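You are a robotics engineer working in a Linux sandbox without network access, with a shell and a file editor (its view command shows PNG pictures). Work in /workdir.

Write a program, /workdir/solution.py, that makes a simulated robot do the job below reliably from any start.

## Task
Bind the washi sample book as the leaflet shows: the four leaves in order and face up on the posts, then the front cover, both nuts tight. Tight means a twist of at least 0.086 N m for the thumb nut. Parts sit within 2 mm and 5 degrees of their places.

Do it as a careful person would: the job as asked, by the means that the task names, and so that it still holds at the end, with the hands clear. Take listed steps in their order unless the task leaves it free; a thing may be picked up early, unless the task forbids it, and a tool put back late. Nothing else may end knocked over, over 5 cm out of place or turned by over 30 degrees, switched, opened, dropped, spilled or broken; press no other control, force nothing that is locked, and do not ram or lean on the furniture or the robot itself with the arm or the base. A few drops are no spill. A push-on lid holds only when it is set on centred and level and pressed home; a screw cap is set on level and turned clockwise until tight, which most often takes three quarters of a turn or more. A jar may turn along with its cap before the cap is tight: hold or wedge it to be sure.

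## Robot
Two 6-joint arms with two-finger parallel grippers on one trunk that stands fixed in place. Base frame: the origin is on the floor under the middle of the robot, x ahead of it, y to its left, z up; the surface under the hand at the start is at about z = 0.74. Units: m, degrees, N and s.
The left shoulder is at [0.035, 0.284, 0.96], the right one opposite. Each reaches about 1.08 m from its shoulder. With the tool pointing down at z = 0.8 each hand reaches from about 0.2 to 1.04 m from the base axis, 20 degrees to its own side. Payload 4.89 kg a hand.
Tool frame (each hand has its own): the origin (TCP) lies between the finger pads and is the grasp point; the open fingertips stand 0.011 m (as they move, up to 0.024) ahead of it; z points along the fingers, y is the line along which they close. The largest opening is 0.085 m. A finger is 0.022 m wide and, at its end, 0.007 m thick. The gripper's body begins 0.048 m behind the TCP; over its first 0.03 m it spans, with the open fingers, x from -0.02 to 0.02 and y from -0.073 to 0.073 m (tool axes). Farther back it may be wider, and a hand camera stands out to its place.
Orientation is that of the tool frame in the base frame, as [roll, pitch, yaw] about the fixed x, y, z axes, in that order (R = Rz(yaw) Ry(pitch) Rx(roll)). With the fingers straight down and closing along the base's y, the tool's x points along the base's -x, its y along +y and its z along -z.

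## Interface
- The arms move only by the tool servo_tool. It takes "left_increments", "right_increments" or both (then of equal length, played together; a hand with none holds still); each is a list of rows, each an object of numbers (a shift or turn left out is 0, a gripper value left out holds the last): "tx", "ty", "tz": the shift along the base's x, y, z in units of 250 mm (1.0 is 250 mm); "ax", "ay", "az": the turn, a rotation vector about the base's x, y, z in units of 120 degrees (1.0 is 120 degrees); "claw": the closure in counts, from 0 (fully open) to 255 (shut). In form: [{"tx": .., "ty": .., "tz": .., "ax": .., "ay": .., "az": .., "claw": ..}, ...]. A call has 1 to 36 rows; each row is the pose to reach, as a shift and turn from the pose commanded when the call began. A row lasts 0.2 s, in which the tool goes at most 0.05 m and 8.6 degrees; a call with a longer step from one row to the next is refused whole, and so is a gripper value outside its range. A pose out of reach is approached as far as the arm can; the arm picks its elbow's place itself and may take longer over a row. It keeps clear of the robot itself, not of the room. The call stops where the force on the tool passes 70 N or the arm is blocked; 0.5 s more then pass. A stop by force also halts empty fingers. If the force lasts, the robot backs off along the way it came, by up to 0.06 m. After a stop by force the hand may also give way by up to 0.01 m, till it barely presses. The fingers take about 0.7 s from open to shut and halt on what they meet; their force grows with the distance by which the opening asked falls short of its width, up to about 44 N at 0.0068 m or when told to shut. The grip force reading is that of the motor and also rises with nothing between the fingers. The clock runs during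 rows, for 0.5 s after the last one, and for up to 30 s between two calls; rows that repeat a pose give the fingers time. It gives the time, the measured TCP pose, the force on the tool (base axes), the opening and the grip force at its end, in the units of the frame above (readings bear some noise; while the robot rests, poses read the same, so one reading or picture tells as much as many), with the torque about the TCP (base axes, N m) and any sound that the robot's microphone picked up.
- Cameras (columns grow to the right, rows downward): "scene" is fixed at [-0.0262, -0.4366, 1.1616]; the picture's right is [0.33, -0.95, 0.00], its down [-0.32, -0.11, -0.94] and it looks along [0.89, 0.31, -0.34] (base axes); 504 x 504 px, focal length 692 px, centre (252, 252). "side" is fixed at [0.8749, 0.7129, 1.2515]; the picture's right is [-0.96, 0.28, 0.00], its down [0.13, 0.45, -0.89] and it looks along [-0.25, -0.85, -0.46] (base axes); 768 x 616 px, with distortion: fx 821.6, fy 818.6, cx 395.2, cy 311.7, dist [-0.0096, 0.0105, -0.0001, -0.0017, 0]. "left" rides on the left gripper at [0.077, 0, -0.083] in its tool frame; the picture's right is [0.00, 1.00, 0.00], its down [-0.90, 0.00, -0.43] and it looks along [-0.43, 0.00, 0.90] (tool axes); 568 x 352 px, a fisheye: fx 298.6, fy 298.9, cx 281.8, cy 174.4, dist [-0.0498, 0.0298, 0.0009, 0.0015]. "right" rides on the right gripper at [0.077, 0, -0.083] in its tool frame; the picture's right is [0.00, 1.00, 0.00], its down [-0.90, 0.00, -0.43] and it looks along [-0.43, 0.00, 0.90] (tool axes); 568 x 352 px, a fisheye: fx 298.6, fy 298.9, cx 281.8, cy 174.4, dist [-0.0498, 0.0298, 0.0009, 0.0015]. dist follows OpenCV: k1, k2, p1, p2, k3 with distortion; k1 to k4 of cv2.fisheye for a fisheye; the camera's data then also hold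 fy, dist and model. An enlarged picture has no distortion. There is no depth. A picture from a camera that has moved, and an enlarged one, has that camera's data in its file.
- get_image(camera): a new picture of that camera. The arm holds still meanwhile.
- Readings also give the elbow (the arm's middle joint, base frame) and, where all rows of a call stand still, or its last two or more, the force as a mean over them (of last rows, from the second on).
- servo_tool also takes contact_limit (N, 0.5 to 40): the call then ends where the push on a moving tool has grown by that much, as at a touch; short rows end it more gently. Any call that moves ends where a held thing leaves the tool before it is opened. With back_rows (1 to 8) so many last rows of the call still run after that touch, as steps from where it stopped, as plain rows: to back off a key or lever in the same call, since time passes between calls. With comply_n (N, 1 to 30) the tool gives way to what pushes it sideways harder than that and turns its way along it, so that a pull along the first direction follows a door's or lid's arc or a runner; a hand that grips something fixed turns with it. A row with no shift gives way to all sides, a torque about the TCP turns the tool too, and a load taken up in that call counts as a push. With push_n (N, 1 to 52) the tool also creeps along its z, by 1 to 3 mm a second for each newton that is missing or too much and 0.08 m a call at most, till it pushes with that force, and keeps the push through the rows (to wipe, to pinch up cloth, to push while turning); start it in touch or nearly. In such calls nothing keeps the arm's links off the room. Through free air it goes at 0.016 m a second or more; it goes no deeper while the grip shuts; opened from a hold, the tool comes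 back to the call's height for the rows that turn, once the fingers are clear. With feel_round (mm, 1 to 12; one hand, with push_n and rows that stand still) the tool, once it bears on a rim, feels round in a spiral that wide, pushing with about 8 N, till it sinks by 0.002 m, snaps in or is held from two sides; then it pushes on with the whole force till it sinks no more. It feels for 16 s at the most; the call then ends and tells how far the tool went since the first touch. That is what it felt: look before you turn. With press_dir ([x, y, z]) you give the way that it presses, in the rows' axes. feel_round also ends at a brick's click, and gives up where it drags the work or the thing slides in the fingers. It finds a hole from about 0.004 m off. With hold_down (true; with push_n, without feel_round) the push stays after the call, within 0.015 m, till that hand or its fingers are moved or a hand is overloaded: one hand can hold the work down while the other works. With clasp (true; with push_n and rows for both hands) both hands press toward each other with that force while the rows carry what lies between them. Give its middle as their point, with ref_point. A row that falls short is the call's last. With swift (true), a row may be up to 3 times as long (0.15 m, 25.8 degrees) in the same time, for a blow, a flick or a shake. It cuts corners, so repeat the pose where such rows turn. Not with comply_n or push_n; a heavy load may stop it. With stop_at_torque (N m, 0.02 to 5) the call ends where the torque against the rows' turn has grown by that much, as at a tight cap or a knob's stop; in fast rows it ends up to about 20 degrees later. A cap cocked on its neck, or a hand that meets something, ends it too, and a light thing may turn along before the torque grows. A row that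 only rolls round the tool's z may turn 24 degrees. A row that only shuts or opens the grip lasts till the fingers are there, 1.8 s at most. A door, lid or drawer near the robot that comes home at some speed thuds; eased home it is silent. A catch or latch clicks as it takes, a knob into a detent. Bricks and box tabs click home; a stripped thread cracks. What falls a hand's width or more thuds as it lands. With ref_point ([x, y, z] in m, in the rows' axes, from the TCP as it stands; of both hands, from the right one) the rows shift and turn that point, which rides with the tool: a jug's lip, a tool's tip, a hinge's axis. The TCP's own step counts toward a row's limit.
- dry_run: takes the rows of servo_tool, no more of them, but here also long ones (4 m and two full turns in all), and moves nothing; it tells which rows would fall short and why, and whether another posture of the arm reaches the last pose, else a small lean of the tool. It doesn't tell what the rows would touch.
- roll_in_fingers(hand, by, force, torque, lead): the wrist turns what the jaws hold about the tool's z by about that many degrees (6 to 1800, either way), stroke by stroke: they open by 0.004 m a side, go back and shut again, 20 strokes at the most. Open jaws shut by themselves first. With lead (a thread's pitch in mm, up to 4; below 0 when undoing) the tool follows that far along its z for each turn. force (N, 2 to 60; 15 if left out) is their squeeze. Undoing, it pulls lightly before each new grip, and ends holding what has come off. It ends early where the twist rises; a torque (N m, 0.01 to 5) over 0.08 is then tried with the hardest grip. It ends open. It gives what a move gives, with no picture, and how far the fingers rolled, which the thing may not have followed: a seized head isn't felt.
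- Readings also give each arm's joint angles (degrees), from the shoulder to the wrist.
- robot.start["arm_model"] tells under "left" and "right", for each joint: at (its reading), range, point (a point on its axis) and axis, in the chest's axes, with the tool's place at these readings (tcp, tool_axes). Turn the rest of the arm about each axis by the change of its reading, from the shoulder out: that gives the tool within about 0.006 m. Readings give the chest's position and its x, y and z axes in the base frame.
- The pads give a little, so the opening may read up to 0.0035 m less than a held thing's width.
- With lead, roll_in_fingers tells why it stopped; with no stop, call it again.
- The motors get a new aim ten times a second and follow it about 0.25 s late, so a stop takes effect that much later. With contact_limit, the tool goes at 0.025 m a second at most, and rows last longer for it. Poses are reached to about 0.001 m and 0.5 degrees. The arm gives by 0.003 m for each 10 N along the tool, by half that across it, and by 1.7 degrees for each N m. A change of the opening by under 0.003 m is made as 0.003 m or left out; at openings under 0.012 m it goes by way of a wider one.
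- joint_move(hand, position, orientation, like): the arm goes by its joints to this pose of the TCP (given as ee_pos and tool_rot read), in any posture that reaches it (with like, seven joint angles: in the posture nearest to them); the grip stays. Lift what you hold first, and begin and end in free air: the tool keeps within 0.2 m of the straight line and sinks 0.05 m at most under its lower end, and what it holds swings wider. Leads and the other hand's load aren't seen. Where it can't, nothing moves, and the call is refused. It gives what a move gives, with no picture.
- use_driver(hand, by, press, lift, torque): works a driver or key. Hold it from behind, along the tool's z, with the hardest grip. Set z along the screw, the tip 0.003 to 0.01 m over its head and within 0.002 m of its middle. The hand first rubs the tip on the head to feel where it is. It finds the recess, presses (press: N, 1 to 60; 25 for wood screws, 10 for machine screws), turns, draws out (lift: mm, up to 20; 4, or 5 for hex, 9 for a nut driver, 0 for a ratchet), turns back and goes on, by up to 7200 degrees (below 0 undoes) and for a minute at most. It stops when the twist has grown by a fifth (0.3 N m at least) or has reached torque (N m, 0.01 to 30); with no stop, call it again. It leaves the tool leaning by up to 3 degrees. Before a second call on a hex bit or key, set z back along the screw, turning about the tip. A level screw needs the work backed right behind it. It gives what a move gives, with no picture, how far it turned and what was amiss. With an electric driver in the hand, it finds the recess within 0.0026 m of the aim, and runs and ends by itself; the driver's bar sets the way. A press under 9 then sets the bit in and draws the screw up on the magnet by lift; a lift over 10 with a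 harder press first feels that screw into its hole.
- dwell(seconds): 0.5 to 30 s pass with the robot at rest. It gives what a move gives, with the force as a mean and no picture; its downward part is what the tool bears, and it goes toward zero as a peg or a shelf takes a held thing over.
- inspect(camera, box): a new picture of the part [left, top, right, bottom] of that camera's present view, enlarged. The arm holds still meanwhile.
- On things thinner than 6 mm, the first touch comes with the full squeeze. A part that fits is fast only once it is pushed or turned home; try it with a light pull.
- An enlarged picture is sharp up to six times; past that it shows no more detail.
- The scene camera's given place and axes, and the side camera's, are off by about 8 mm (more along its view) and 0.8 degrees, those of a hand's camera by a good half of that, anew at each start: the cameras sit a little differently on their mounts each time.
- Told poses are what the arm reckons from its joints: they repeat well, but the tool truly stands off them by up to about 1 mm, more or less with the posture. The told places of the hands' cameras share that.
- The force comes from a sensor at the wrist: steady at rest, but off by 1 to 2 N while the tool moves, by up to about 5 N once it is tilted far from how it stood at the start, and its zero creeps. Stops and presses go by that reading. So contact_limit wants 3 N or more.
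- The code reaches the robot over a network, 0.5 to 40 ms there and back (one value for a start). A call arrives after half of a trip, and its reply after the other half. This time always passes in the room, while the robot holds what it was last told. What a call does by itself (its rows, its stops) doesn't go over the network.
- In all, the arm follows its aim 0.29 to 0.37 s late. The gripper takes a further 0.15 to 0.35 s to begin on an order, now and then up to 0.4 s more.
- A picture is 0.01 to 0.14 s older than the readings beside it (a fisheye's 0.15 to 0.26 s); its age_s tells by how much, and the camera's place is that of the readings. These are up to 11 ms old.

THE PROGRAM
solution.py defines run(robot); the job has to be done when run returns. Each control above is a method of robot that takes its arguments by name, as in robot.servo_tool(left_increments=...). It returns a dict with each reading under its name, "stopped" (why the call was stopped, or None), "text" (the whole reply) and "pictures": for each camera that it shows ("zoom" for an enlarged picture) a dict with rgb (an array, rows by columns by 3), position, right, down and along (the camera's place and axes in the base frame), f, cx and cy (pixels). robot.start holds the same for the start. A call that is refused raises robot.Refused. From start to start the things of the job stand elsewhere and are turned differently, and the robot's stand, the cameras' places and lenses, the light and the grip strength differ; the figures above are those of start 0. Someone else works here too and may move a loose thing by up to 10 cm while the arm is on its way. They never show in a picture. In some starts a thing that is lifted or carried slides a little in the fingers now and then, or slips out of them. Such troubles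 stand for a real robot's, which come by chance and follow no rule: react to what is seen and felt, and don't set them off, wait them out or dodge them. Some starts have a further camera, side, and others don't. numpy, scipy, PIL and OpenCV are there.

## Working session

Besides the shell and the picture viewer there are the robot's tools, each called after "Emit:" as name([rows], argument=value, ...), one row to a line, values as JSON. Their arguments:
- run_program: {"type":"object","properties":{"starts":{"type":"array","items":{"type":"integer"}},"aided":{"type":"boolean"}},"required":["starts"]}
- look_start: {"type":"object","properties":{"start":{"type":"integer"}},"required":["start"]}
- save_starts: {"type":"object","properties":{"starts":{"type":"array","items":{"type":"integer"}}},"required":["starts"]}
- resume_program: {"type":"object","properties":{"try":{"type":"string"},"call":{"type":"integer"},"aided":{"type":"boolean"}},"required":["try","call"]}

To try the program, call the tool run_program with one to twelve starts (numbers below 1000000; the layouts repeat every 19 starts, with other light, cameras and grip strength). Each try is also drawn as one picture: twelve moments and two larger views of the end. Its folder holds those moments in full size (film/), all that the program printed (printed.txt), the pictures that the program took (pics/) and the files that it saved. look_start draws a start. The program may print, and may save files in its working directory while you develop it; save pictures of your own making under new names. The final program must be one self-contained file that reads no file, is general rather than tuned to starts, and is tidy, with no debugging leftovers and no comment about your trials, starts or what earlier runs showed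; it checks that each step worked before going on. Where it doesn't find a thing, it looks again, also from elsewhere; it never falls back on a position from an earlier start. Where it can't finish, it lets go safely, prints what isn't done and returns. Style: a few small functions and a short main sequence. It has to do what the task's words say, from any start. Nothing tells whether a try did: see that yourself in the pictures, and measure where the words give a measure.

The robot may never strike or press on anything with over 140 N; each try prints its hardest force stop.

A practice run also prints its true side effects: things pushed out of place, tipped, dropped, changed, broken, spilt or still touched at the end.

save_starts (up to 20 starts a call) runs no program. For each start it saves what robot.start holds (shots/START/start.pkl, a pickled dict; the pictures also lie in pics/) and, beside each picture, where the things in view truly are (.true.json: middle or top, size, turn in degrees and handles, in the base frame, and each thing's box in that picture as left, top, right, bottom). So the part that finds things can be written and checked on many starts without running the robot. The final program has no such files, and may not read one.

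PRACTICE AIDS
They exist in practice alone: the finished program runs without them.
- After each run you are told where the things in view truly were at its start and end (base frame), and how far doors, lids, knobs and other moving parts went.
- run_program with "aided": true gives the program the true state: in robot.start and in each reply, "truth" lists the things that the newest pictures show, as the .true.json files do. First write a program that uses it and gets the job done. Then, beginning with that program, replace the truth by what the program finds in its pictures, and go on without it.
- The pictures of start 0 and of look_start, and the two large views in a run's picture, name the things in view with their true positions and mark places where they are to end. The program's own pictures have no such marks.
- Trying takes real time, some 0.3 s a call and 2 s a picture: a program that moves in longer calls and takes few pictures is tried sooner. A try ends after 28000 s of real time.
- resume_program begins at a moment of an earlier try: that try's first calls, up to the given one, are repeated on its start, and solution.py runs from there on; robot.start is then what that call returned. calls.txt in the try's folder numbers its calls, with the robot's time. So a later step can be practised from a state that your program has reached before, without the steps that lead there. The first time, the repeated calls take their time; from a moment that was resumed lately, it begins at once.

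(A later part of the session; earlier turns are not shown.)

```bash
cd /workdir; cat > dump.py <<'E'
import json,pickle,glob,sys
for s in map(int,sys.argv[1:]):
    T={}
    for f in glob.glob(f'shots/{s}/pics/*.true.json'):
        for t in json.load(open(f))['things']:
            T[(t['name'],tuple(t['centre']))]=t
    st=pickle.load(open(f'shots/{s}/start.pkl','rb'))
    print('== start',s,list(st['pictures']),st['left_ee_pos'],st['left_tool_rot'],st['right_ee_pos'],st['right_tool_rot'],st['chest position'], 'scene',st['pictures']['scene']['position'])
    for k in sorted(T):
        t=T[k]; print('   %-22s'%t['name'],t['centre'],t['size'],t['yaw'],t['tilt'],t['foot_top_z'])
E
python3 dump.py $(seq 0 19)
```

```text
== start 0 ['scene', 'right', 'left', 'side'] [0.6247, 0.1798, 1.0549] [180.0, 0.1, 180.0] [0.6674, -0.3072, 1.0685] [-180.0, 0.0, 179.9] [-0.0001, 0.0001, 0.96] scene [-0.0262 -0.4366  1.1616]
   back cover             [0.761, -0.013, 0.758] [0.14, 0.058, 0.021] 112.0 0 [0.748, 0.769]
   black work mat         [0.704, -0.064, 0.744] [0.68, 0.36, 0.008] -136.0 0 [0.74, 0.748]
   blue sample leaf       [0.883, 0.059, 0.763] [0.14, 0.058, 0.002] -134.0 0 [0.762, 0.764]
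   front cover            [0.573, -0.239, 0.763] [0.14, 0.05, 0.003] -134.0 0 [0.762, 0.765]
   green sample leaf      [0.633, -0.3, 0.763] [0.14, 0.058, 0.002] -139.0 0 [0.762, 0.764]
   long leaf rest         [0.886, 0.056, 0.755] [0.09, 0.26, 0.014] -136.0 0 [0.748, 0.762]
   pink sample leaf       [0.821, 0.124, 0.763] [0.14, 0.058, 0.002] -133.0 0 [0.762, 0.764]
   sample book leaflet    [0.846, -0.359, 0.873] [0.42, 0.193, 0.265] -131.0 0 [0.74, 1.005]
   short leaf rest        [0.604, -0.271, 0.755] [0.09, 0.17, 0.014] -136.0 0 [0.748, 0.762]
   thumb nut              [0.496, -0.188, 0.753] [0.018, 0.018, 0.011] -136.0 0 [0.748, 0.759]
   thumb nut              [0.543, -0.143, 0.753] [0.018, 0.018, 0.011] -136.0 0 [0.748, 0.759]
   yellow sample leaf     [0.946, -0.005, 0.763] [0.14, 0.058, 0.002] -138.0 0 [0.762, 0.764]
== start 1 ['scene', 'right', 'left', 'side'] [0.6762, 0.3566, 1.0015] [-180.0, -0.1, 179.9] [0.6247, -0.2954, 1.0342] [180.0, 0.1, 180.0] [0.0002, -0.0001, 0.9601] scene [0.4916 0.2522 1.7349]
   back cover             [0.682, 0.044, 0.758] [0.14, 0.058, 0.021] -109.0 0 [0.748, 0.769]
   black work mat         [0.679, 0.051, 0.744] [0.68, 0.36, 0.008] -135.0 0 [0.74, 0.748]
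   blue sample leaf       [0.857, 0.178, 0.763] [0.14, 0.058, 0.002] -133.0 0 [0.762, 0.764]
   front cover            [0.552, -0.125, 0.763] [0.14, 0.05, 0.003] -133.0 0 [0.762, 0.765]
   green sample leaf      [0.612, -0.186, 0.763] [0.14, 0.058, 0.002] -138.0 0 [0.762, 0.764]
   long leaf rest         [0.86, 0.175, 0.755] [0.09, 0.26, 0.014] -135.0 0 [0.748, 0.762]
   pink sample leaf       [0.793, 0.241, 0.763] [0.14, 0.058, 0.002] -132.0 0 [0.762, 0.764]
   sample book leaflet    [0.832, -0.239, 0.873] [0.42, 0.193, 0.265] -135.0 0 [0.74, 1.005]
   short leaf rest        [0.583, -0.157, 0.755] [0.09, 0.17, 0.014] -135.0 0 [0.748, 0.762]
   thumb nut              [0.459, -0.086, 0.753] [0.018, 0.018, 0.011] -31.0 0 [0.748, 0.759]
   thumb nut              [0.502, -0.029, 0.753] [0.018, 0.018, 0.011] -131.0 0 [0.748, 0.759]
   yellow sample leaf     [0.92, 0.114, 0.763] [0.14, 0.058, 0.002] -137.0 0 [0.762, 0.764]
== start 2 ['scene', 'right', 'left', 'side'] [0.725, 0.3227, 1.0039] [-180.0, -0.1, -180.0] [0.4896, -0.2718, 1.0822] [179.8, -0.1, -179.9] [0.0, -0.0, 0.9601] scene [ 0.3559 -0.0082  1.7128]
   back cover             [0.646, 0.006, 0.758] [0.14, 0.058, 0.021] -7.0 0 [0.748, 0.769]
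   black work mat         [0.636, 0.0, 0.744] [0.68, 0.36, 0.008] -135.0 0 [0.74, 0.748]
   blue sample leaf       [0.814, 0.126, 0.763] [0.14, 0.058, 0.002] -133.0 0 [0.762, 0.764]
   front cover            [0.509, -0.177, 0.763] [0.14, 0.05, 0.003] -133.0 0 [0.762, 0.765]
   green sample leaf      [0.57, -0.238, 0.763] [0.14, 0.058, 0.002] -138.0 0 [0.762, 0.764]
   long leaf rest         [0.817, 0.124, 0.755] [0.09, 0.26, 0.014] -135.0 0 [0.748, 0.762]
   pink sample leaf       [0.75, 0.19, 0.763] [0.14, 0.058, 0.002] -132.0 0 [0.762, 0.764]
   sample book leaflet    [0.841, -0.241, 0.873] [0.42, 0.193, 0.265] -138.0 0 [0.74, 1.005]
   short leaf rest        [0.541, -0.209, 0.755] [0.09, 0.17, 0.014] -135.0 0 [0.748, 0.762]
   thumb nut              [0.448, -0.105, 0.753] [0.018, 0.018, 0.011] 162.0 0 [0.748, 0.759]
   thumb nut              [0.478, -0.065, 0.753] [0.018, 0.018, 0.011] 26.0 0 [0.748, 0.759]
   yellow sample leaf     [0.878, 0.063, 0.763] [0.14, 0.058, 0.002] -137.0 0 [0.762, 0.764]
== start 3 ['scene', 'right', 'left', 'side'] [0.6225, 0.1484, 0.9877] [180.0, 0.1, 179.9] [0.5685, -0.3558, 1.0227] [-180.0, 0.0, 180.0] [0.0, 0.0, 0.9599] scene [0.6403 0.0234 1.7384]
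   back cover             [0.763, -0.043, 0.758] [0.14, 0.058, 0.021] 167.0 0 [0.748, 0.769]
   black work mat         [0.707, -0.071, 0.744] [0.68, 0.36, 0.008] -135.0 0 [0.74, 0.748]
   blue sample leaf       [0.885, 0.056, 0.763] [0.14, 0.058, 0.002] -133.0 0 [0.762, 0.764]
   front cover            [0.58, -0.248, 0.763] [0.14, 0.05, 0.003] -133.0 0 [0.762, 0.765]
   green sample leaf      [0.641, -0.308, 0.763] [0.14, 0.058, 0.002] -138.0 0 [0.762, 0.764]
   long leaf rest         [0.887, 0.053, 0.755] [0.09, 0.26, 0.014] -135.0 0 [0.748, 0.762]
   pink sample leaf       [0.821, 0.119, 0.763] [0.14, 0.058, 0.002] -132.0 0 [0.762, 0.764]
   sample book leaflet    [0.916, -0.318, 0.873] [0.42, 0.193, 0.265] -139.0 0 [0.74, 1.005]
   short leaf rest        [0.612, -0.279, 0.755] [0.09, 0.17, 0.014] -135.0 0 [0.748, 0.762]
   thumb nut              [0.499, -0.221, 0.753] [0.018, 0.018, 0.011] 133.0 0 [0.748, 0.759]
   thumb nut              [0.526, -0.17, 0.753] [0.018, 0.018, 0.011] -83.0 0 [0.748, 0.759]
   yellow sample leaf     [0.948, -0.008, 0.763] [0.14, 0.058, 0.002] -137.0 0 [0.762, 0.764]
== start 4 ['scene', 'right', 'left', 'side'] [0.6258, 0.2841, 1.0712] [-179.9, 0.0, 179.9] [0.6762, -0.3351, 1.0399] [180.0, 0.0, -180.0] [-0.0001, 0.0, 0.96] scene [0.3977 0.0827 1.7134]
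   back cover             [0.738, 0.021, 0.758] [0.14, 0.058, 0.021] -4.0 0 [0.748, 0.769]
   black work mat         [0.712, 0.024, 0.744] [0.68, 0.36, 0.008] -135.0 0 [0.74, 0.748]
   blue sample leaf       [0.889, 0.151, 0.763] [0.14, 0.058, 0.002] -133.0 0 [0.762, 0.764]
   front cover            [0.585, -0.153, 0.763] [0.14, 0.05, 0.003] -133.0 0 [0.762, 0.765]
   green sample leaf      [0.646, -0.214, 0.763] [0.14, 0.058, 0.002] -138.0 0 [0.762, 0.764]
   long leaf rest         [0.892, 0.148, 0.755] [0.09, 0.26, 0.014] -135.0 0 [0.748, 0.762]
   pink sample leaf       [0.825, 0.214, 0.763] [0.14, 0.058, 0.002] -132.0 0 [0.762, 0.764]
   sample book leaflet    [0.948, -0.227, 0.873] [0.42, 0.193, 0.265] -138.0 0 [0.74, 1.005]
   short leaf rest        [0.617, -0.185, 0.755] [0.09, 0.17, 0.014] -135.0 0 [0.748, 0.762]
   thumb nut              [0.507, -0.104, 0.753] [0.018, 0.018, 0.011] -135.0 0 [0.748, 0.759]
   thumb nut              [0.559, -0.032, 0.753] [0.018, 0.018, 0.011] 105.0 0 [0.748, 0.759]
   yellow sample leaf     [0.953, 0.088, 0.763] [0.14, 0.058, 0.002] -137.0 0 [0.762, 0.764]
== start 5 ['scene', 'right', 'left', 'side'] [0.6904, 0.3084, 1.0236] [-180.0, 0.1, -180.0] [0.549, -0.2821, 1.0449] [179.9, 0.1, -180.0] [0.0001, 0.0001, 0.9599] scene [ 0.196  -0.2306  1.556 ]
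   back cover             [0.683, 0.024, 0.758] [0.14, 0.058, 0.021] -135.0 0 [0.748, 0.769]
   black work mat         [0.672, 0.035, 0.744] [0.68, 0.36, 0.008] -135.0 0 [0.74, 0.748]
   blue sample leaf       [0.849, 0.162, 0.763] [0.14, 0.058, 0.002] -133.0 0 [0.762, 0.764]
   front cover            [0.544, -0.142, 0.763] [0.14, 0.05, 0.003] -133.0 0 [0.762, 0.765]
   green sample leaf      [0.605, -0.202, 0.763] [0.14, 0.058, 0.002] -138.0 0 [0.762, 0.764]
   long leaf rest         [0.852, 0.159, 0.755] [0.09, 0.26, 0.014] -135.0 0 [0.748, 0.762]
   pink sample leaf       [0.785, 0.225, 0.763] [0.14, 0.058, 0.002] -132.0 0 [0.762, 0.764]
   sample book leaflet    [0.85, -0.244, 0.873] [0.42, 0.193, 0.265] -136.0 0 [0.74, 1.005]
   short leaf rest        [0.576, -0.173, 0.755] [0.09, 0.17, 0.014] -135.0 0 [0.748, 0.762]
   thumb nut              [0.467, -0.092, 0.753] [0.018, 0.018, 0.011] -135.0 0 [0.748, 0.759]
   thumb nut              [0.513, -0.02, 0.753] [0.018, 0.018, 0.011] 43.0 0 [0.748, 0.759]
   yellow sample leaf     [0.913, 0.098, 0.763] [0.14, 0.058, 0.002] -137.0 0 [0.762, 0.764]
== start 6 ['scene', 'right', 'left', 'side'] [0.5371, 0.1597, 1.0866] [180.0, 0.0, 180.0] [0.699, -0.3472, 1.0126] [-180.0, 0.2, -179.8] [0.0001, 0.0, 0.9599] scene [ 0.2895 -0.1344  1.6784]
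   back cover             [0.661, -0.075, 0.758] [0.14, 0.058, 0.021] -154.0 0 [0.748, 0.769]
   black work mat         [0.636, -0.071, 0.744] [0.68, 0.36, 0.008] -135.0 0 [0.74, 0.748]
   blue sample leaf       [0.814, 0.056, 0.763] [0.14, 0.058, 0.002] -133.0 0 [0.762, 0.764]
   front cover            [0.509, -0.248, 0.763] [0.14, 0.05, 0.003] -133.0 0 [0.762, 0.765]
   green sample leaf      [0.57, -0.308, 0.763] [0.14, 0.058, 0.002] -138.0 0 [0.762, 0.764]
   long leaf rest         [0.817, 0.053, 0.755] [0.09, 0.26, 0.014] -135.0 0 [0.748, 0.762]
   pink sample leaf       [0.75, 0.119, 0.763] [0.14, 0.058, 0.002] -132.0 0 [0.762, 0.764]
   sample book leaflet    [0.836, -0.287, 0.873] [0.42, 0.193, 0.265] -135.0 0 [0.74, 1.005]
   short leaf rest        [0.541, -0.279, 0.755] [0.09, 0.17, 0.014] -135.0 0 [0.748, 0.762]
   thumb nut              [0.431, -0.198, 0.753] [0.018, 0.018, 0.011] -135.0 0 [0.748, 0.759]
   thumb nut              [0.46, -0.154, 0.753] [0.018, 0.018, 0.011] -83.0 0 [0.748, 0.759]
   yellow sample leaf     [0.878, -0.008, 0.763] [0.14, 0.058, 0.002] -137.0 0 [0.762, 0.764]
== start 7 ['scene', 'right', 'left', 'side'] [0.5423, 0.2579, 1.0246] [-179.9, -0.1, 179.9] [0.6072, -0.1082, 1.0345] [-179.9, 0.1, 180.0] [-0.0001, -0.0001, 0.9599] scene [0.3629 0.2808 2.0578]
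   back cover             [0.711, 0.125, 0.758] [0.14, 0.058, 0.021] 145.0 0 [0.748, 0.769]
   black work mat         [0.672, 0.106, 0.744] [0.68, 0.36, 0.008] -135.0 0 [0.74, 0.748]
   blue sample leaf       [0.849, 0.232, 0.763] [0.14, 0.058, 0.002] -133.0 0 [0.762, 0.764]
   front cover            [0.544, -0.071, 0.763] [0.14, 0.05, 0.003] -133.0 0 [0.762, 0.765]
   green sample leaf      [0.605, -0.132, 0.763] [0.14, 0.058, 0.002] -138.0 0 [0.762, 0.764]
   long leaf rest         [0.852, 0.23, 0.755] [0.09, 0.26, 0.014] -135.0 0 [0.748, 0.762]
   pink sample leaf       [0.786, 0.296, 0.763] [0.14, 0.058, 0.002] -132.0 0 [0.762, 0.764]
   sample book leaflet    [0.829, -0.174, 0.873] [0.42, 0.193, 0.265] -139.0 0 [0.74, 1.005]
   short leaf rest        [0.576, -0.103, 0.755] [0.09, 0.17, 0.014] -135.0 0 [0.748, 0.762]
   thumb nut              [0.45, -0.028, 0.753] [0.018, 0.018, 0.011] 45.0 0 [0.748, 0.759]
   thumb nut              [0.513, 0.025, 0.753] [0.018, 0.018, 0.011] -135.0 0 [0.748, 0.759]
   yellow sample leaf     [0.913, 0.169, 0.763] [0.14, 0.058, 0.002] -137.0 0 [0.762, 0.764]
== start 8 ['scene', 'right', 'left', 'side'] [0.6747, 0.2973, 1.0742] [180.0, 0.0, 179.9] [0.6009, -0.2487, 1.0043] [180.0, -0.1, -180.0] [-0.0002, 0.0, 0.96] scene [0.659  0.3092 1.7219]
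   back cover             [0.672, 0.024, 0.758] [0.14, 0.058, 0.021] -134.0 0 [0.748, 0.769]
   black work mat         [0.66, 0.035, 0.744] [0.68, 0.36, 0.008] -134.0 0 [0.74, 0.748]
   blue sample leaf       [0.836, 0.165, 0.763] [0.14, 0.058, 0.002] -132.0 0 [0.762, 0.764]
   front cover            [0.536, -0.144, 0.763] [0.14, 0.05, 0.003] -132.0 0 [0.762, 0.765]
   green sample leaf      [0.598, -0.203, 0.763] [0.14, 0.058, 0.002] -137.0 0 [0.762, 0.764]
   long leaf rest         [0.839, 0.162, 0.755] [0.09, 0.26, 0.014] -134.0 0 [0.748, 0.762]
   pink sample leaf       [0.771, 0.227, 0.763] [0.14, 0.058, 0.002] -131.0 0 [0.762, 0.764]
   sample book leaflet    [0.894, -0.165, 0.873] [0.42, 0.193, 0.265] -133.0 0 [0.74, 1.005]
   short leaf rest        [0.569, -0.175, 0.755] [0.09, 0.17, 0.014] -134.0 0 [0.748, 0.762]
   thumb nut              [0.461, -0.076, 0.753] [0.018, 0.018, 0.011] 98.0 0 [0.748, 0.759]
   thumb nut              [0.484, -0.041, 0.753] [0.018, 0.018, 0.011] 134.0 0 [0.748, 0.759]
   yellow sample leaf     [0.9, 0.102, 0.763] [0.14, 0.058, 0.002] -136.0 0 [0.762, 0.764]
== start 9 ['scene', 'right', 'left', 'side'] [0.5399, 0.1507, 0.999] [-180.0, 0.0, -180.0] [0.6533, -0.3324, 0.9867] [-180.0, 0.0, 180.0] [0.0001, 0.0, 0.9599] scene [-0.002  -0.4542  1.1823]
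   back cover             [0.639, -0.011, 0.758] [0.14, 0.058, 0.021] -134.0 0 [0.748, 0.769]
   black work mat         [0.628, 0.0, 0.744] [0.68, 0.36, 0.008] -134.0 0 [0.74, 0.748]
   blue sample leaf       [0.803, 0.129, 0.763] [0.14, 0.058, 0.002] -132.0 0 [0.762, 0.764]
   front cover            [0.503, -0.179, 0.763] [0.14, 0.05, 0.003] -132.0 0 [0.762, 0.765]
   green sample leaf      [0.565, -0.239, 0.763] [0.14, 0.058, 0.002] -137.0 0 [0.762, 0.764]
   long leaf rest         [0.806, 0.127, 0.755] [0.09, 0.26, 0.014] -134.0 0 [0.748, 0.762]
   pink sample leaf       [0.738, 0.192, 0.763] [0.14, 0.058, 0.002] -131.0 0 [0.762, 0.764]
   sample book leaflet    [0.9, -0.188, 0.873] [0.42, 0.193, 0.265] -129.0 0 [0.74, 1.005]
   short leaf rest        [0.536, -0.211, 0.755] [0.09, 0.17, 0.014] -134.0 0 [0.748, 0.762]
   thumb nut              [0.425, -0.131, 0.753] [0.018, 0.018, 0.011] -134.0 0 [0.748, 0.759]
   thumb nut              [0.47, -0.084, 0.753] [0.018, 0.018, 0.011] -134.0 0 [0.748, 0.759]
   yellow sample leaf     [0.868, 0.067, 0.763] [0.14, 0.058, 0.002] -136.0 0 [0.762, 0.764]
== start 10 ['scene', 'right', 'left', 'side'] [0.6777, 0.2131, 1.0231] [-180.0, 0.0, -180.0] [0.6019, -0.3311, 1.0884] [180.0, 0.1, -180.0] [-0.0001, -0.0001, 0.9599] scene [ 0.7068 -0.0472  1.7711]
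   back cover             [0.678, 0.005, 0.758] [0.14, 0.058, 0.021] 7.0 0 [0.748, 0.769]
   black work mat         [0.643, 0.021, 0.744] [0.68, 0.36, 0.008] -135.0 0 [0.74, 0.748]
   blue sample leaf       [0.819, 0.149, 0.763] [0.14, 0.058, 0.002] -133.0 0 [0.762, 0.764]
   front cover            [0.517, -0.157, 0.763] [0.14, 0.05, 0.003] -133.0 0 [0.762, 0.765]
   green sample leaf      [0.578, -0.217, 0.763] [0.14, 0.058, 0.002] -138.0 0 [0.762, 0.764]
   long leaf rest         [0.822, 0.146, 0.755] [0.09, 0.26, 0.014] -135.0 0 [0.748, 0.762]
   pink sample leaf       [0.755, 0.212, 0.763] [0.14, 0.058, 0.002] -132.0 0 [0.762, 0.764]
   sample book leaflet    [0.761, -0.279, 0.873] [0.42, 0.193, 0.265] -136.0 0 [0.74, 1.005]
   short leaf rest        [0.549, -0.188, 0.755] [0.09, 0.17, 0.014] -135.0 0 [0.748, 0.762]
   thumb nut              [0.439, -0.108, 0.753] [0.018, 0.018, 0.011] -135.0 0 [0.748, 0.759]
   thumb nut              [0.484, -0.061, 0.753] [0.018, 0.018, 0.011] -135.0 0 [0.748, 0.759]
   yellow sample leaf     [0.884, 0.086, 0.763] [0.14, 0.058, 0.002] -137.0 0 [0.762, 0.764]
== start 11 ['scene', 'right', 'left', 'side'] [0.553, 0.0927, 1.0755] [180.0, 0.1, 179.8] [0.5131, -0.3591, 1.0295] [179.9, -0.1, -180.0] [0.0002, -0.0001, 0.9601] scene [0.7612 0.2156 1.6975]
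   back cover             [0.649, -0.058, 0.758] [0.14, 0.058, 0.021] 138.0 0 [0.748, 0.769]
   black work mat         [0.607, -0.088, 0.744] [0.68, 0.36, 0.008] -136.0 0 [0.74, 0.748]
   blue sample leaf       [0.786, 0.037, 0.763] [0.14, 0.058, 0.002] -134.0 0 [0.762, 0.764]
   front cover            [0.477, -0.263, 0.763] [0.14, 0.05, 0.003] -134.0 0 [0.762, 0.765]
   green sample leaf      [0.537, -0.324, 0.763] [0.14, 0.058, 0.002] -139.0 0 [0.762, 0.764]
   long leaf rest         [0.789, 0.034, 0.755] [0.09, 0.26, 0.014] -136.0 0 [0.748, 0.762]
   pink sample leaf       [0.723, 0.101, 0.763] [0.14, 0.058, 0.002] -133.0 0 [0.762, 0.764]
   sample book leaflet    [0.903, -0.264, 0.873] [0.42, 0.193, 0.265] -144.0 0 [0.74, 1.005]
   short leaf rest        [0.509, -0.295, 0.755] [0.09, 0.17, 0.014] -136.0 0 [0.748, 0.762]
   thumb nut              [0.422, -0.202, 0.753] [0.018, 0.018, 0.011] 35.0 0 [0.748, 0.759]
   thumb nut              [0.447, -0.167, 0.753] [0.018, 0.018, 0.011] -136.0 0 [0.748, 0.759]
   yellow sample leaf     [0.849, -0.028, 0.763] [0.14, 0.058, 0.002] -138.0 0 [0.762, 0.764]
== start 12 ['scene', 'right', 'left', 'side'] [0.536, 0.1627, 1.0877] [180.0, -0.1, 180.0] [0.5869, -0.2931, 0.9875] [-179.9, 0.0, -179.9] [0.0001, -0.0, 0.9601] scene [0.3922 0.0686 1.6923]
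   back cover             [0.718, -0.082, 0.758] [0.14, 0.058, 0.021] -135.0 0 [0.748, 0.769]
   black work mat         [0.707, -0.071, 0.744] [0.68, 0.36, 0.008] -135.0 0 [0.74, 0.748]
   blue sample leaf       [0.885, 0.056, 0.763] [0.14, 0.058, 0.002] -133.0 0 [0.762, 0.764]
   front cover            [0.58, -0.248, 0.763] [0.14, 0.05, 0.003] -133.0 0 [0.762, 0.765]
   green sample leaf      [0.641, -0.308, 0.763] [0.14, 0.058, 0.002] -138.0 0 [0.762, 0.764]
   pink sample leaf       [0.821, 0.119, 0.763] [0.14, 0.058, 0.002] -132.0 0 [0.762, 0.764]
   sample book leaflet    [0.892, -0.319, 0.873] [0.42, 0.193, 0.265] -131.0 0 [0.74, 1.005]
   short leaf rest        [0.612, -0.279, 0.755] [0.09, 0.17, 0.014] -135.0 0 [0.748, 0.762]
   thumb nut              [0.537, -0.187, 0.753] [0.018, 0.018, 0.011] 17.0 0 [0.748, 0.759]
   thumb nut              [0.561, -0.139, 0.753] [0.018, 0.018, 0.011] 68.0 0 [0.748, 0.759]
   yellow sample leaf     [0.948, -0.008, 0.763] [0.14, 0.058, 0.002] -137.0 0 [0.762, 0.764]
== start 13 ['scene', 'right', 'left', 'side'] [0.5342, 0.1695, 1.0683] [180.0, 0.0, -180.0] [0.6334, -0.3275, 0.9969] [180.0, 0.0, 179.9] [0.0, -0.0, 0.9601] scene [ 0.3888 -0.0142  1.7231]
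   back cover             [0.64, -0.053, 0.758] [0.14, 0.058, 0.021] 165.0 0 [0.748, 0.769]
   black work mat         [0.637, -0.061, 0.744] [0.68, 0.36, 0.008] -134.0 0 [0.74, 0.748]
   blue sample leaf       [0.813, 0.068, 0.763] [0.14, 0.058, 0.002] -132.0 0 [0.762, 0.764]
   front cover            [0.512, -0.239, 0.763] [0.14, 0.05, 0.003] -132.0 0 [0.762, 0.765]
   green sample leaf      [0.574, -0.299, 0.763] [0.14, 0.058, 0.002] -137.0 0 [0.762, 0.764]
   long leaf rest         [0.816, 0.065, 0.755] [0.09, 0.26, 0.014] -134.0 0 [0.748, 0.762]
   pink sample leaf       [0.748, 0.131, 0.763] [0.14, 0.058, 0.002] -131.0 0 [0.762, 0.764]
   sample book leaflet    [0.83, -0.315, 0.873] [0.42, 0.193, 0.265] -140.0 0 [0.74, 1.005]
   short leaf rest        [0.545, -0.271, 0.755] [0.09, 0.17, 0.014] -134.0 0 [0.748, 0.762]
   thumb nut              [0.434, -0.191, 0.753] [0.018, 0.018, 0.011] -134.0 0 [0.748, 0.759]
   thumb nut              [0.479, -0.12, 0.753] [0.018, 0.018, 0.011] 4.0 0 [0.748, 0.759]
   yellow sample leaf     [0.878, 0.006, 0.763] [0.14, 0.058, 0.002] -136.0 0 [0.762, 0.764]
== start 14 ['scene', 'right', 'left', 'side'] [0.5179, 0.2146, 1.0792] [-180.0, 0.0, 180.0] [0.6632, -0.2694, 1.0616] [180.0, 0.0, -180.0] [-0.0001, 0.0001, 0.9599] scene [0.3507 0.2002 2.038 ]
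   back cover             [0.723, 0.067, 0.758] [0.14, 0.058, 0.021] -8.0 0 [0.748, 0.769]
   black work mat         [0.707, 0.071, 0.744] [0.68, 0.36, 0.008] -135.0 0 [0.74, 0.748]
   blue sample leaf       [0.885, 0.197, 0.763] [0.14, 0.058, 0.002] -133.0 0 [0.762, 0.764]
   front cover            [0.58, -0.106, 0.763] [0.14, 0.05, 0.003] -133.0 0 [0.762, 0.765]
   green sample leaf      [0.641, -0.167, 0.763] [0.14, 0.058, 0.002] -138.0 0 [0.762, 0.764]
   pink sample leaf       [0.821, 0.261, 0.763] [0.14, 0.058, 0.002] -132.0 0 [0.762, 0.764]
   sample book leaflet    [0.952, -0.148, 0.873] [0.42, 0.193, 0.265] -123.0 0 [0.74, 1.005]
   short leaf rest        [0.612, -0.138, 0.755] [0.09, 0.17, 0.014] -135.0 0 [0.748, 0.762]
   thumb nut              [0.522, -0.035, 0.753] [0.018, 0.018, 0.011] -150.0 0 [0.748, 0.759]
   thumb nut              [0.564, -0.008, 0.753] [0.018, 0.018, 0.011] 49.0 0 [0.748, 0.759]
   yellow sample leaf     [0.948, 0.134, 0.763] [0.14, 0.058, 0.002] -137.0 0 [0.762, 0.764]
== start 15 ['scene', 'right', 'left', 'side'] [0.5303, 0.1797, 1.0626] [179.9, 0.0, 180.0] [0.6326, -0.2814, 1.0354] [180.0, 0.0, -180.0] [-0.0001, 0.0, 0.9601] scene [ 0.2294 -0.2441  1.5844]
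   back cover             [0.655, 0.007, 0.758] [0.14, 0.058, 0.021] -135.0 0 [0.748, 0.769]
   black work mat         [0.643, 0.018, 0.744] [0.68, 0.36, 0.008] -135.0 0 [0.74, 0.748]
   blue sample leaf       [0.82, 0.145, 0.763] [0.14, 0.058, 0.002] -133.0 0 [0.762, 0.764]
   front cover            [0.517, -0.159, 0.763] [0.14, 0.05, 0.003] -133.0 0 [0.762, 0.765]
   green sample leaf      [0.578, -0.219, 0.763] [0.14, 0.058, 0.002] -138.0 0 [0.762, 0.764]
   long leaf rest         [0.823, 0.143, 0.755] [0.09, 0.26, 0.014] -135.0 0 [0.748, 0.762]
   pink sample leaf       [0.756, 0.209, 0.763] [0.14, 0.058, 0.002] -132.0 0 [0.762, 0.764]
   sample book leaflet    [0.917, -0.172, 0.873] [0.42, 0.193, 0.265] -129.0 0 [0.74, 1.005]
   short leaf rest        [0.549, -0.191, 0.755] [0.09, 0.17, 0.014] -135.0 0 [0.748, 0.762]
   thumb nut              [0.46, -0.111, 0.753] [0.018, 0.018, 0.011] -136.0 0 [0.748, 0.759]
   thumb nut              [0.484, -0.064, 0.753] [0.018, 0.018, 0.011] -135.0 0 [0.748, 0.759]
   yellow sample leaf     [0.884, 0.082, 0.763] [0.14, 0.058, 0.002] -137.0 0 [0.762, 0.764]
== start 16 ['scene', 'right', 'left', 'side'] [0.6522, 0.136, 0.9934] [180.0, 0.0, 180.0] [0.5965, -0.3877, 1.0655] [180.0, 0.1, 179.9] [0.0001, 0.0, 0.9599] scene [0.6594 0.1655 1.7222]
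   back cover             [0.665, -0.064, 0.758] [0.14, 0.058, 0.021] 57.0 0 [0.748, 0.769]
   black work mat         [0.636, -0.071, 0.744] [0.68, 0.36, 0.008] -135.0 0 [0.74, 0.748]
   blue sample leaf       [0.814, 0.056, 0.763] [0.14, 0.058, 0.002] -133.0 0 [0.762, 0.764]
   front cover            [0.509, -0.248, 0.763] [0.14, 0.05, 0.003] -133.0 0 [0.762, 0.765]
   green sample leaf      [0.57, -0.308, 0.763] [0.14, 0.058, 0.002] -138.0 0 [0.762, 0.764]
   long leaf rest         [0.817, 0.053, 0.755] [0.09, 0.26, 0.014] -135.0 0 [0.748, 0.762]
   pink sample leaf       [0.75, 0.119, 0.763] [0.14, 0.058, 0.002] -132.0 0 [0.762, 0.764]
   sample book leaflet    [0.912, -0.257, 0.873] [0.42, 0.193, 0.265] -144.0 0 [0.74, 1.005]
   short leaf rest        [0.541, -0.279, 0.755] [0.09, 0.17, 0.014] -135.0 0 [0.748, 0.762]
   thumb nut              [0.442, -0.166, 0.753] [0.018, 0.018, 0.011] -90.0 0 [0.748, 0.759]
   thumb nut              [0.477, -0.152, 0.753] [0.018, 0.018, 0.011] -135.0 0 [0.748, 0.759]
   yellow sample leaf     [0.878, -0.008, 0.763] [0.14, 0.058, 0.002] -137.0 0 [0.762, 0.764]
== start 17 ['scene', 'right', 'left', 'side'] [0.5701, 0.2908, 0.9875] [180.0, 0.0, -180.0] [0.5675, -0.1896, 0.9961] [-180.0, 0.0, 180.0] [0.0, 0.0001, 0.96] scene [0.388  0.1471 1.7146]
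   back cover             [0.709, 0.031, 0.758] [0.14, 0.058, 0.021] -125.0 0 [0.748, 0.769]
   black work mat         [0.672, 0.035, 0.744] [0.68, 0.36, 0.008] -135.0 0 [0.74, 0.748]
   blue sample leaf       [0.849, 0.162, 0.763] [0.14, 0.058, 0.002] -133.0 0 [0.762, 0.764]
   front cover            [0.544, -0.141, 0.763] [0.14, 0.05, 0.003] -133.0 0 [0.762, 0.765]
   green sample leaf      [0.605, -0.202, 0.763] [0.14, 0.058, 0.002] -138.0 0 [0.762, 0.764]
   long leaf rest         [0.852, 0.159, 0.755] [0.09, 0.26, 0.014] -135.0 0 [0.748, 0.762]
   pink sample leaf       [0.785, 0.225, 0.763] [0.14, 0.058, 0.002] -132.0 0 [0.762, 0.764]
   sample book leaflet    [0.899, -0.157, 0.873] [0.42, 0.193, 0.265] -133.0 0 [0.74, 1.005]
   short leaf rest        [0.576, -0.173, 0.755] [0.09, 0.17, 0.014] -135.0 0 [0.748, 0.762]
   thumb nut              [0.484, -0.094, 0.753] [0.018, 0.018, 0.011] -73.0 0 [0.748, 0.759]
   thumb nut              [0.513, -0.046, 0.753] [0.018, 0.018, 0.011] -135.0 0 [0.748, 0.759]
   yellow sample leaf     [0.913, 0.098, 0.763] [0.14, 0.058, 0.002] -137.0 0 [0.762, 0.764]
== start 18 ['scene', 'right', 'left', 'side'] [0.6214, 0.1574, 0.9936] [-180.0, 0.1, 180.0] [0.5135, -0.2247, 1.0914] [-180.0, -0.1, 179.9] [-0.0, 0.0001, 0.96] scene [0.5892 0.1849 1.7159]
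   back cover             [0.686, -0.029, 0.758] [0.14, 0.058, 0.021] 16.0 0 [0.748, 0.769]
   black work mat         [0.672, -0.035, 0.744] [0.68, 0.36, 0.008] -135.0 0 [0.74, 0.748]
   blue sample leaf       [0.849, 0.091, 0.763] [0.14, 0.058, 0.002] -133.0 0 [0.762, 0.764]
   front cover            [0.544, -0.212, 0.763] [0.14, 0.05, 0.003] -133.0 0 [0.762, 0.765]
   green sample leaf      [0.605, -0.273, 0.763] [0.14, 0.058, 0.002] -138.0 0 [0.762, 0.764]
   long leaf rest         [0.852, 0.088, 0.755] [0.09, 0.26, 0.014] -135.0 0 [0.748, 0.762]
   pink sample leaf       [0.785, 0.155, 0.763] [0.14, 0.058, 0.002] -132.0 0 [0.762, 0.764]
   short leaf rest        [0.576, -0.244, 0.755] [0.09, 0.17, 0.014] -135.0 0 [0.748, 0.762]
   thumb nut              [0.473, -0.131, 0.753] [0.018, 0.018, 0.011] -115.0 0 [0.748, 0.759]
   thumb nut              [0.513, -0.117, 0.753] [0.018, 0.018, 0.011] -135.0 0 [0.748, 0.759]
   yellow sample leaf     [0.913, 0.027, 0.763] [0.14, 0.058, 0.002] -137.0 0 [0.762, 0.764]
== start 19 ['scene', 'right', 'left', 'side'] [0.5956, 0.2313, 1.0516] [180.0, 0.0, 180.0] [0.5429, -0.2896, 1.0231] [-180.0, 0.0, -180.0] [0.0, -0.0, 0.9601] scene [0.5285 0.1379 1.7363]
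   back cover             [0.761, -0.013, 0.758] [0.14, 0.058, 0.021] 112.0 0 [0.748, 0.769]
   black work mat         [0.704, -0.064, 0.744] [0.68, 0.36, 0.008] -136.0 0 [0.74, 0.748]
   blue sample leaf       [0.883, 0.059, 0.763] [0.14, 0.058, 0.002] -134.0 0 [0.762, 0.764]
   front cover            [0.573, -0.238, 0.763] [0.14, 0.05, 0.003] -134.0 0 [0.762, 0.765]
   green sample leaf      [0.633, -0.3, 0.763] [0.14, 0.058, 0.002] -139.0 0 [0.762, 0.764]
   pink sample leaf       [0.821, 0.124, 0.763] [0.14, 0.058, 0.002] -133.0 0 [0.762, 0.764]
   sample book leaflet    [0.846, -0.359, 0.873] [0.42, 0.193, 0.265] -131.0 0 [0.74, 1.005]
   short leaf rest        [0.605, -0.271, 0.755] [0.09, 0.17, 0.014] -136.0 0 [0.748, 0.762]
   thumb nut              [0.496, -0.188, 0.753] [0.018, 0.018, 0.011] -136.0 0 [0.748, 0.759]
   thumb nut              [0.543, -0.142, 0.753] [0.018, 0.018, 0.011] -136.0 0 [0.748, 0.759]
   yellow sample leaf     [0.946, -0.005, 0.763] [0.14, 0.058, 0.002] -138.0 0 [0.762, 0.764]
```

```bash
cd /workdir; mkdir -p v; cat > mont.py <<'E'
import pickle,sys,numpy as np,cv2
from PIL import Image
cam=sys.argv[1]; ss=list(map(int,sys.argv[3:])); cols=int(sys.argv[2])
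ims=[]
for s in ss:
    st=pickle.load(open(f'shots/{s}/start.pkl','rb'))
    im=st['pictures'][cam]['rgb'].copy()
    cv2.putText(im,str(s),(5,25),0,0.8,(255,0,0),2)
    ims.append(im)
H=max(i.shape[0] for i in ims);W=max(i.shape[1] for i in ims)
rows=(len(ims)+cols-1)//cols
M=np.zeros((rows*H,cols*W,3),np.uint8)
for k,i in enumerate(ims): M[k//cols*H:k//cols*H+i.shape[0],k%cols*W:k%cols*W+i.shape[1]]=i
Image.fromarray(M).save('v/m.png')
E
python3 mont.py scene 4 0 1 2 3 4 5 6 7 8 9 10 11
```

```text
(no output)
```

View /workdir/v/m.png

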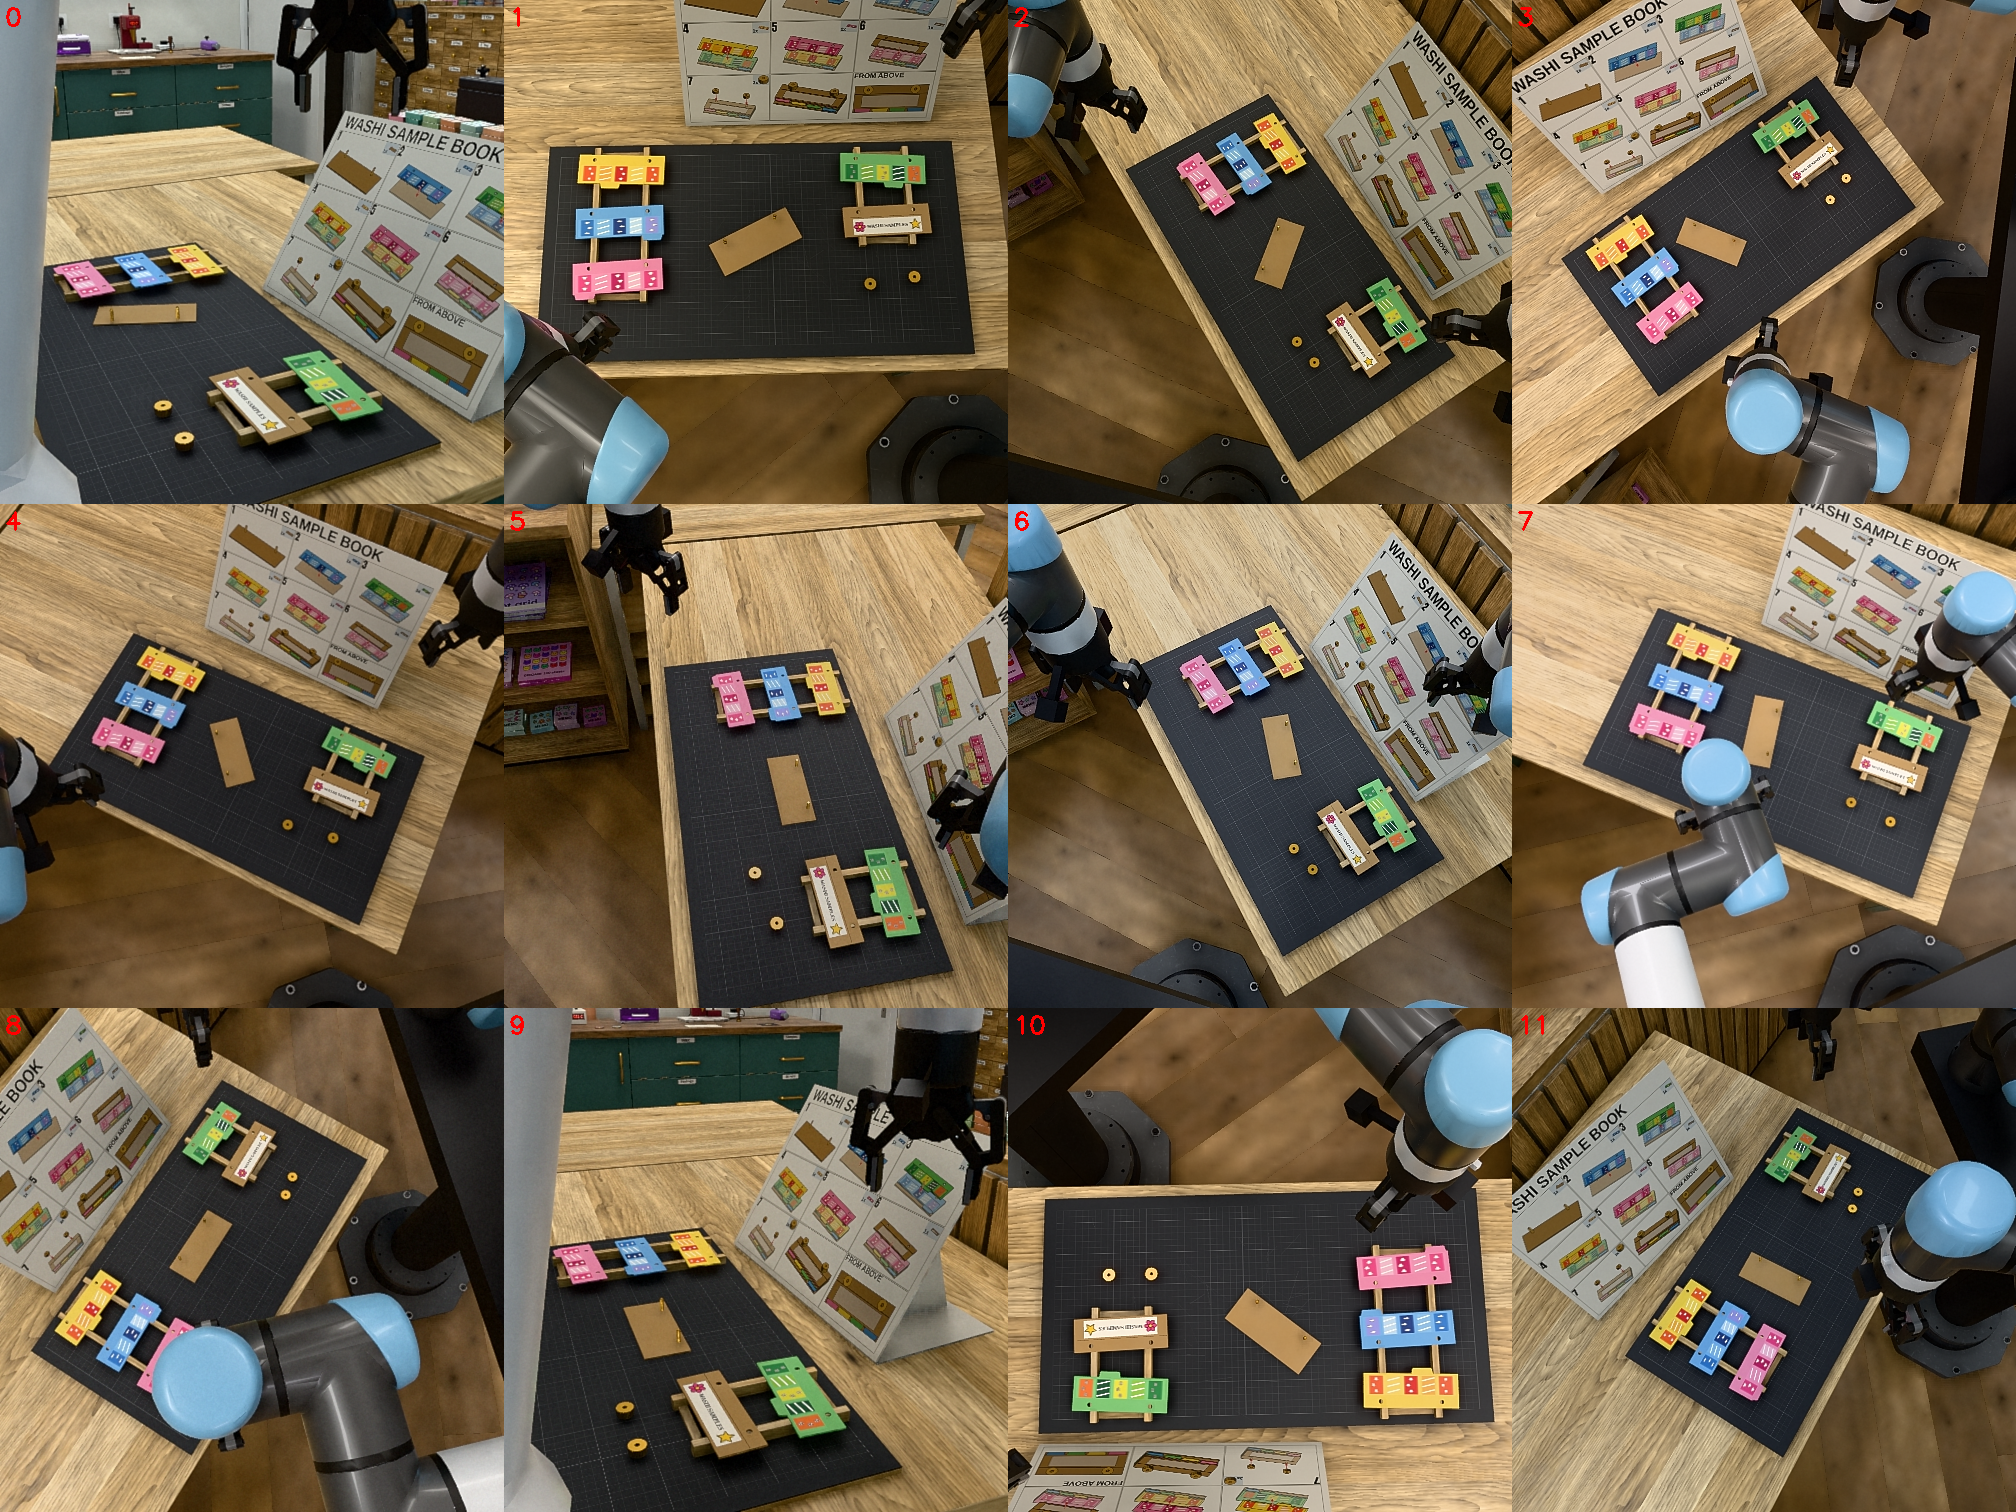

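```bash
cd /workdir; cat > solution.py <<'E'
import numpy as np
from PIL import Image
def run(robot):
    def z(cam,box,name):
        r=robot.inspect(camera=cam,box=box)
        p=r['pictures']['zoom']
        print(name,{k:(v if k!='rgb' else v.shape) for k,v in p.items()})
        print(r['text'])
        Image.fromarray(p['rgb']).save(name+'.png')
    z('side',[10,70,340,400],'leaflet')
    z('side',[40,140,160,260],'l1')
    z('side',[120,110,280,230],'l2')
    z('side',[90,200,250,320],'l3')
    z('side',[140,240,300,380],'l4')
    z('side',[200,150,330,300],'l5')
    z('side',[240,370,370,470],'back')
    z('side',[280,370,320,410],'post')
    z('side',[435,300,495,350],'nuts')
    z('side',[30,380,340,570],'long')
    z('side',[300,250,460,340],'short')
    z('scene',[140,390,210,460],'nuts2')
    z('scene',[90,280,200,340],'back2')
    z('scene',[390,290,504,400],'above')
    z('right',[220,0,420,130],'r1')
E
```

```text
(no output)
```

Emit:
run_program(starts=[0], aided=true)

```text
start 0: the program ran to its end; ended at 3 s after 15 calls; force stops 0; side effects: none; picture: runs/002_start0/film.png
truly, at the start (base frame, m): back cover middle [0.761, -0.013, 0.758], turned 112.0 degrees; blue sample leaf middle [0.883, 0.059, 0.763], turned -134.0 degrees; green sample leaf middle [0.633, -0.3, 0.763], turned -139.0 degrees; yellow sample leaf middle [0.946, -0.005, 0.763], turned -138.0 degrees; pink sample leaf middle [0.821, 0.124, 0.763], turned -133.0 degrees; front cover middle [0.573, -0.239, 0.763], turned -134.0 degrees; thumb nut middle [0.543, -0.143, 0.753], turned -136.0 degrees; thumb nut middle [0.496, -0.188, 0.753], turned -136.0 degrees; sample book leaflet middle [0.846, -0.359, 0.873], turned -131.0 degrees; short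 leaf rest middle [0.604, -0.271, 0.755], turned -136.0 degrees; black work mat middle [0.704, -0.064, 0.744], turned -136.0 degrees; long leaf rest middle [0.886, 0.056, 0.755], turned -136.0 degrees
truly, at the end (base frame, m): back cover middle [0.761, -0.013, 0.758], turned 112.0 degrees; blue sample leaf middle [0.883, 0.059, 0.763], turned -134.0 degrees; green sample leaf middle [0.633, -0.3, 0.763], turned -139.0 degrees; yellow sample leaf middle [0.946, -0.005, 0.763], turned -138.0 degrees; pink sample leaf middle [0.821, 0.124, 0.763], turned -133.0 degrees; front cover middle [0.573, -0.239, 0.763], turned -134.0 degrees; thumb nut middle [0.543, -0.143, 0.753], turned -136.0 degrees; thumb nut middle [0.496, -0.188, 0.753], turned -136.0 degrees; sample book leaflet middle [0.846, -0.359, 0.873], turned -131.0 degrees; short leaf rest middle [0.604, -0.271, 0.755], turned -136.0 degrees; black work mat middle [0.704, -0.064, 0.744], turned -136.0 degrees; long leaf rest middle [0.886, 0.056, 0.755], turned -136.0 degrees
and cy of its own
post {'position': array([0.8749, 0.7129, 1.2515]), 'right': array([-0.9602,  0.2794,  0.    ]), 'down': array([ 0.1296,  0.4454, -0.8859]), 'along': array([-0.2476, -0.8506, -0.4638]), 'f': 12582.7, 'cx': 1841.5, 'cy': -896.4, 'age_s': 0.11, 'rgb': (614, 768, 3)}
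15.31 times; it has an f, cx and cy of its own
nuts {'position': array([0.8749, 0.7129, 1.2515]), 'right': array([-0.9602,  0.2794,  0.    ]), 'down': array([ 0.1296,  0.4454, -0.8859]), 'along': array([-0.2476, -0.8506, -0.4638]), 'f': 10057.9, 'cx': -471.0, 'cy': 143.4, 'age_s': 0.105, 'rgb': (614, 768, 3)}
12.24 times; it has an f, cx and cy of its own
long {'position': array([0.8749, 0.7129, 1.2515]), 'right': array([-0.9602,  0.2794,  0.    ]), 'down': array([ 0.1296,  0.4454, -0.8859]), 'along': array([-0.2476, -0.8506, -0.4638]), 'f': 2036.2, 'cx': 904.4, 'cy': -99.3, 'age_s': 0.122, 'rgb': (614, 768, 3)}
2.48 times; it has an f, cx and cy of its own
short {'position': array([0.8749, 0.7129, 1.2515]), 'right': array([-0.9602,  0.2794,  0.    ]), 'down': array([ 0.1296,  0.4454, -0.8859]), 'along': array([-0.2476, -0.8506, -0.4638]), 'f': 3944.2, 'cx': 456.8, 'cy': 387.6, 'age_s': 0.11, 'rgb': (614, 768, 3)}
4.80 times; it has an f, cx and cy of its own
nuts2 {'position': array([-0.0262, -0.4366,  1.1616]), 'right': array([ 0.3258, -0.9454,  0.    ]), 'down': array([-0.3198, -0.1102, -0.941 ]), 'along': array([ 0.8897,  0.3066, -0.3383]), 'f': 4985.0, 'cx': 806.4, 'cy': -993.6, 'age_s': 0.115, 'rgb': (504, 504, 3)}
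7.20 times; it has an f, cx and cy of its own
back2 {'position': array([-0.0262, -0.4366,  1.1616]), 'right': array([ 0.3258, -0.9454,  0.    ]), 'down': array([-0.3198, -0.1102, -0.941 ]), 'along': array([ 0.8897,  0.3066, -0.3383]), 'f': 3172.3, 'cx': 742.3, 'cy': -13.7, 'age_s': 0.109, 'rgb': (504, 504, 3)}
4.58 times; it has an f, cx and cy of its own
above {'position': array([-0.0262, -0.4366,  1.1616]), 'right': array([ 0.3258, -0.9454,  0.    ]), 'down': array([-0.3198, -0.1102, -0.941 ]), 'along': array([ 0.8897,  0.3066, -0.3383]), 'f': 3061.0, 'cx': -610.1, 'cy': -159.2, 'age_s': 0.107, 'rgb': (504, 504, 3)}
4.42 times; it has an f, cx and cy of its own
r1 {'position': array([ 0.5902, -0.3072,  1.1511]), 'right': array([0.0018, 1.    , 0.0022]), 'down': array([ 0.9027, -0.0026,  0.4303]), 'along': array([ 0.4303,  0.0012, -0.9027]), 'f': 682.4, 'cx': 165.6, 'cy': 588.5, 'age_s': 0.249, 'rgb': (568, 568, 3)}
2.29 times; it has an f, cx and cy of its own
```

```bash
cd /workdir; ls -R runs | head -60; cat runs/002_start0/calls.txt
```

```text
runs:
002_start0

runs/002_start0:
above.png
back.png
back2.png
calls.txt
film
film.png
l1.png
l2.png
l3.png
l4.png
l5.png
leaflet.png
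long.png
nuts.png
nuts2.png
pics
post.png
printed.txt
r1.png
short.png
solution.py

runs/002_start0/film:
00_0s.png
01_0s.png
02_0s.png
03_0s.png
04_0s.png
05_0s.png
06_3s.png
07_3s.png
08_3s.png
09_3s.png
10_3s.png
11_3s.png

runs/002_start0/pics:
000_left.json
000_left.png
000_right.json
000_right.png
000_scene.json
000_scene.png
000_side.json
000_side.png
001_zoom.json
001_zoom.png
002_zoom.json
002_zoom.png
003_zoom.json
003_zoom.png
004_zoom.json
004_zoom.png
005_zoom.json
005_zoom.png
006_zoom.json
1 0.0 s inspect
2 0.2 s inspect
3 0.5 s inspect
4 0.7 s inspect
5 0.9 s inspect
6 1.2 s inspect
7 1.4 s inspect
8 1.6 s inspect
9 1.9 s inspect
10 2.1 s inspect
11 2.4 s inspect
12 2.6 s inspect
13 2.8 s inspect
14 2.9 s inspect
15 3.0 s inspect
```

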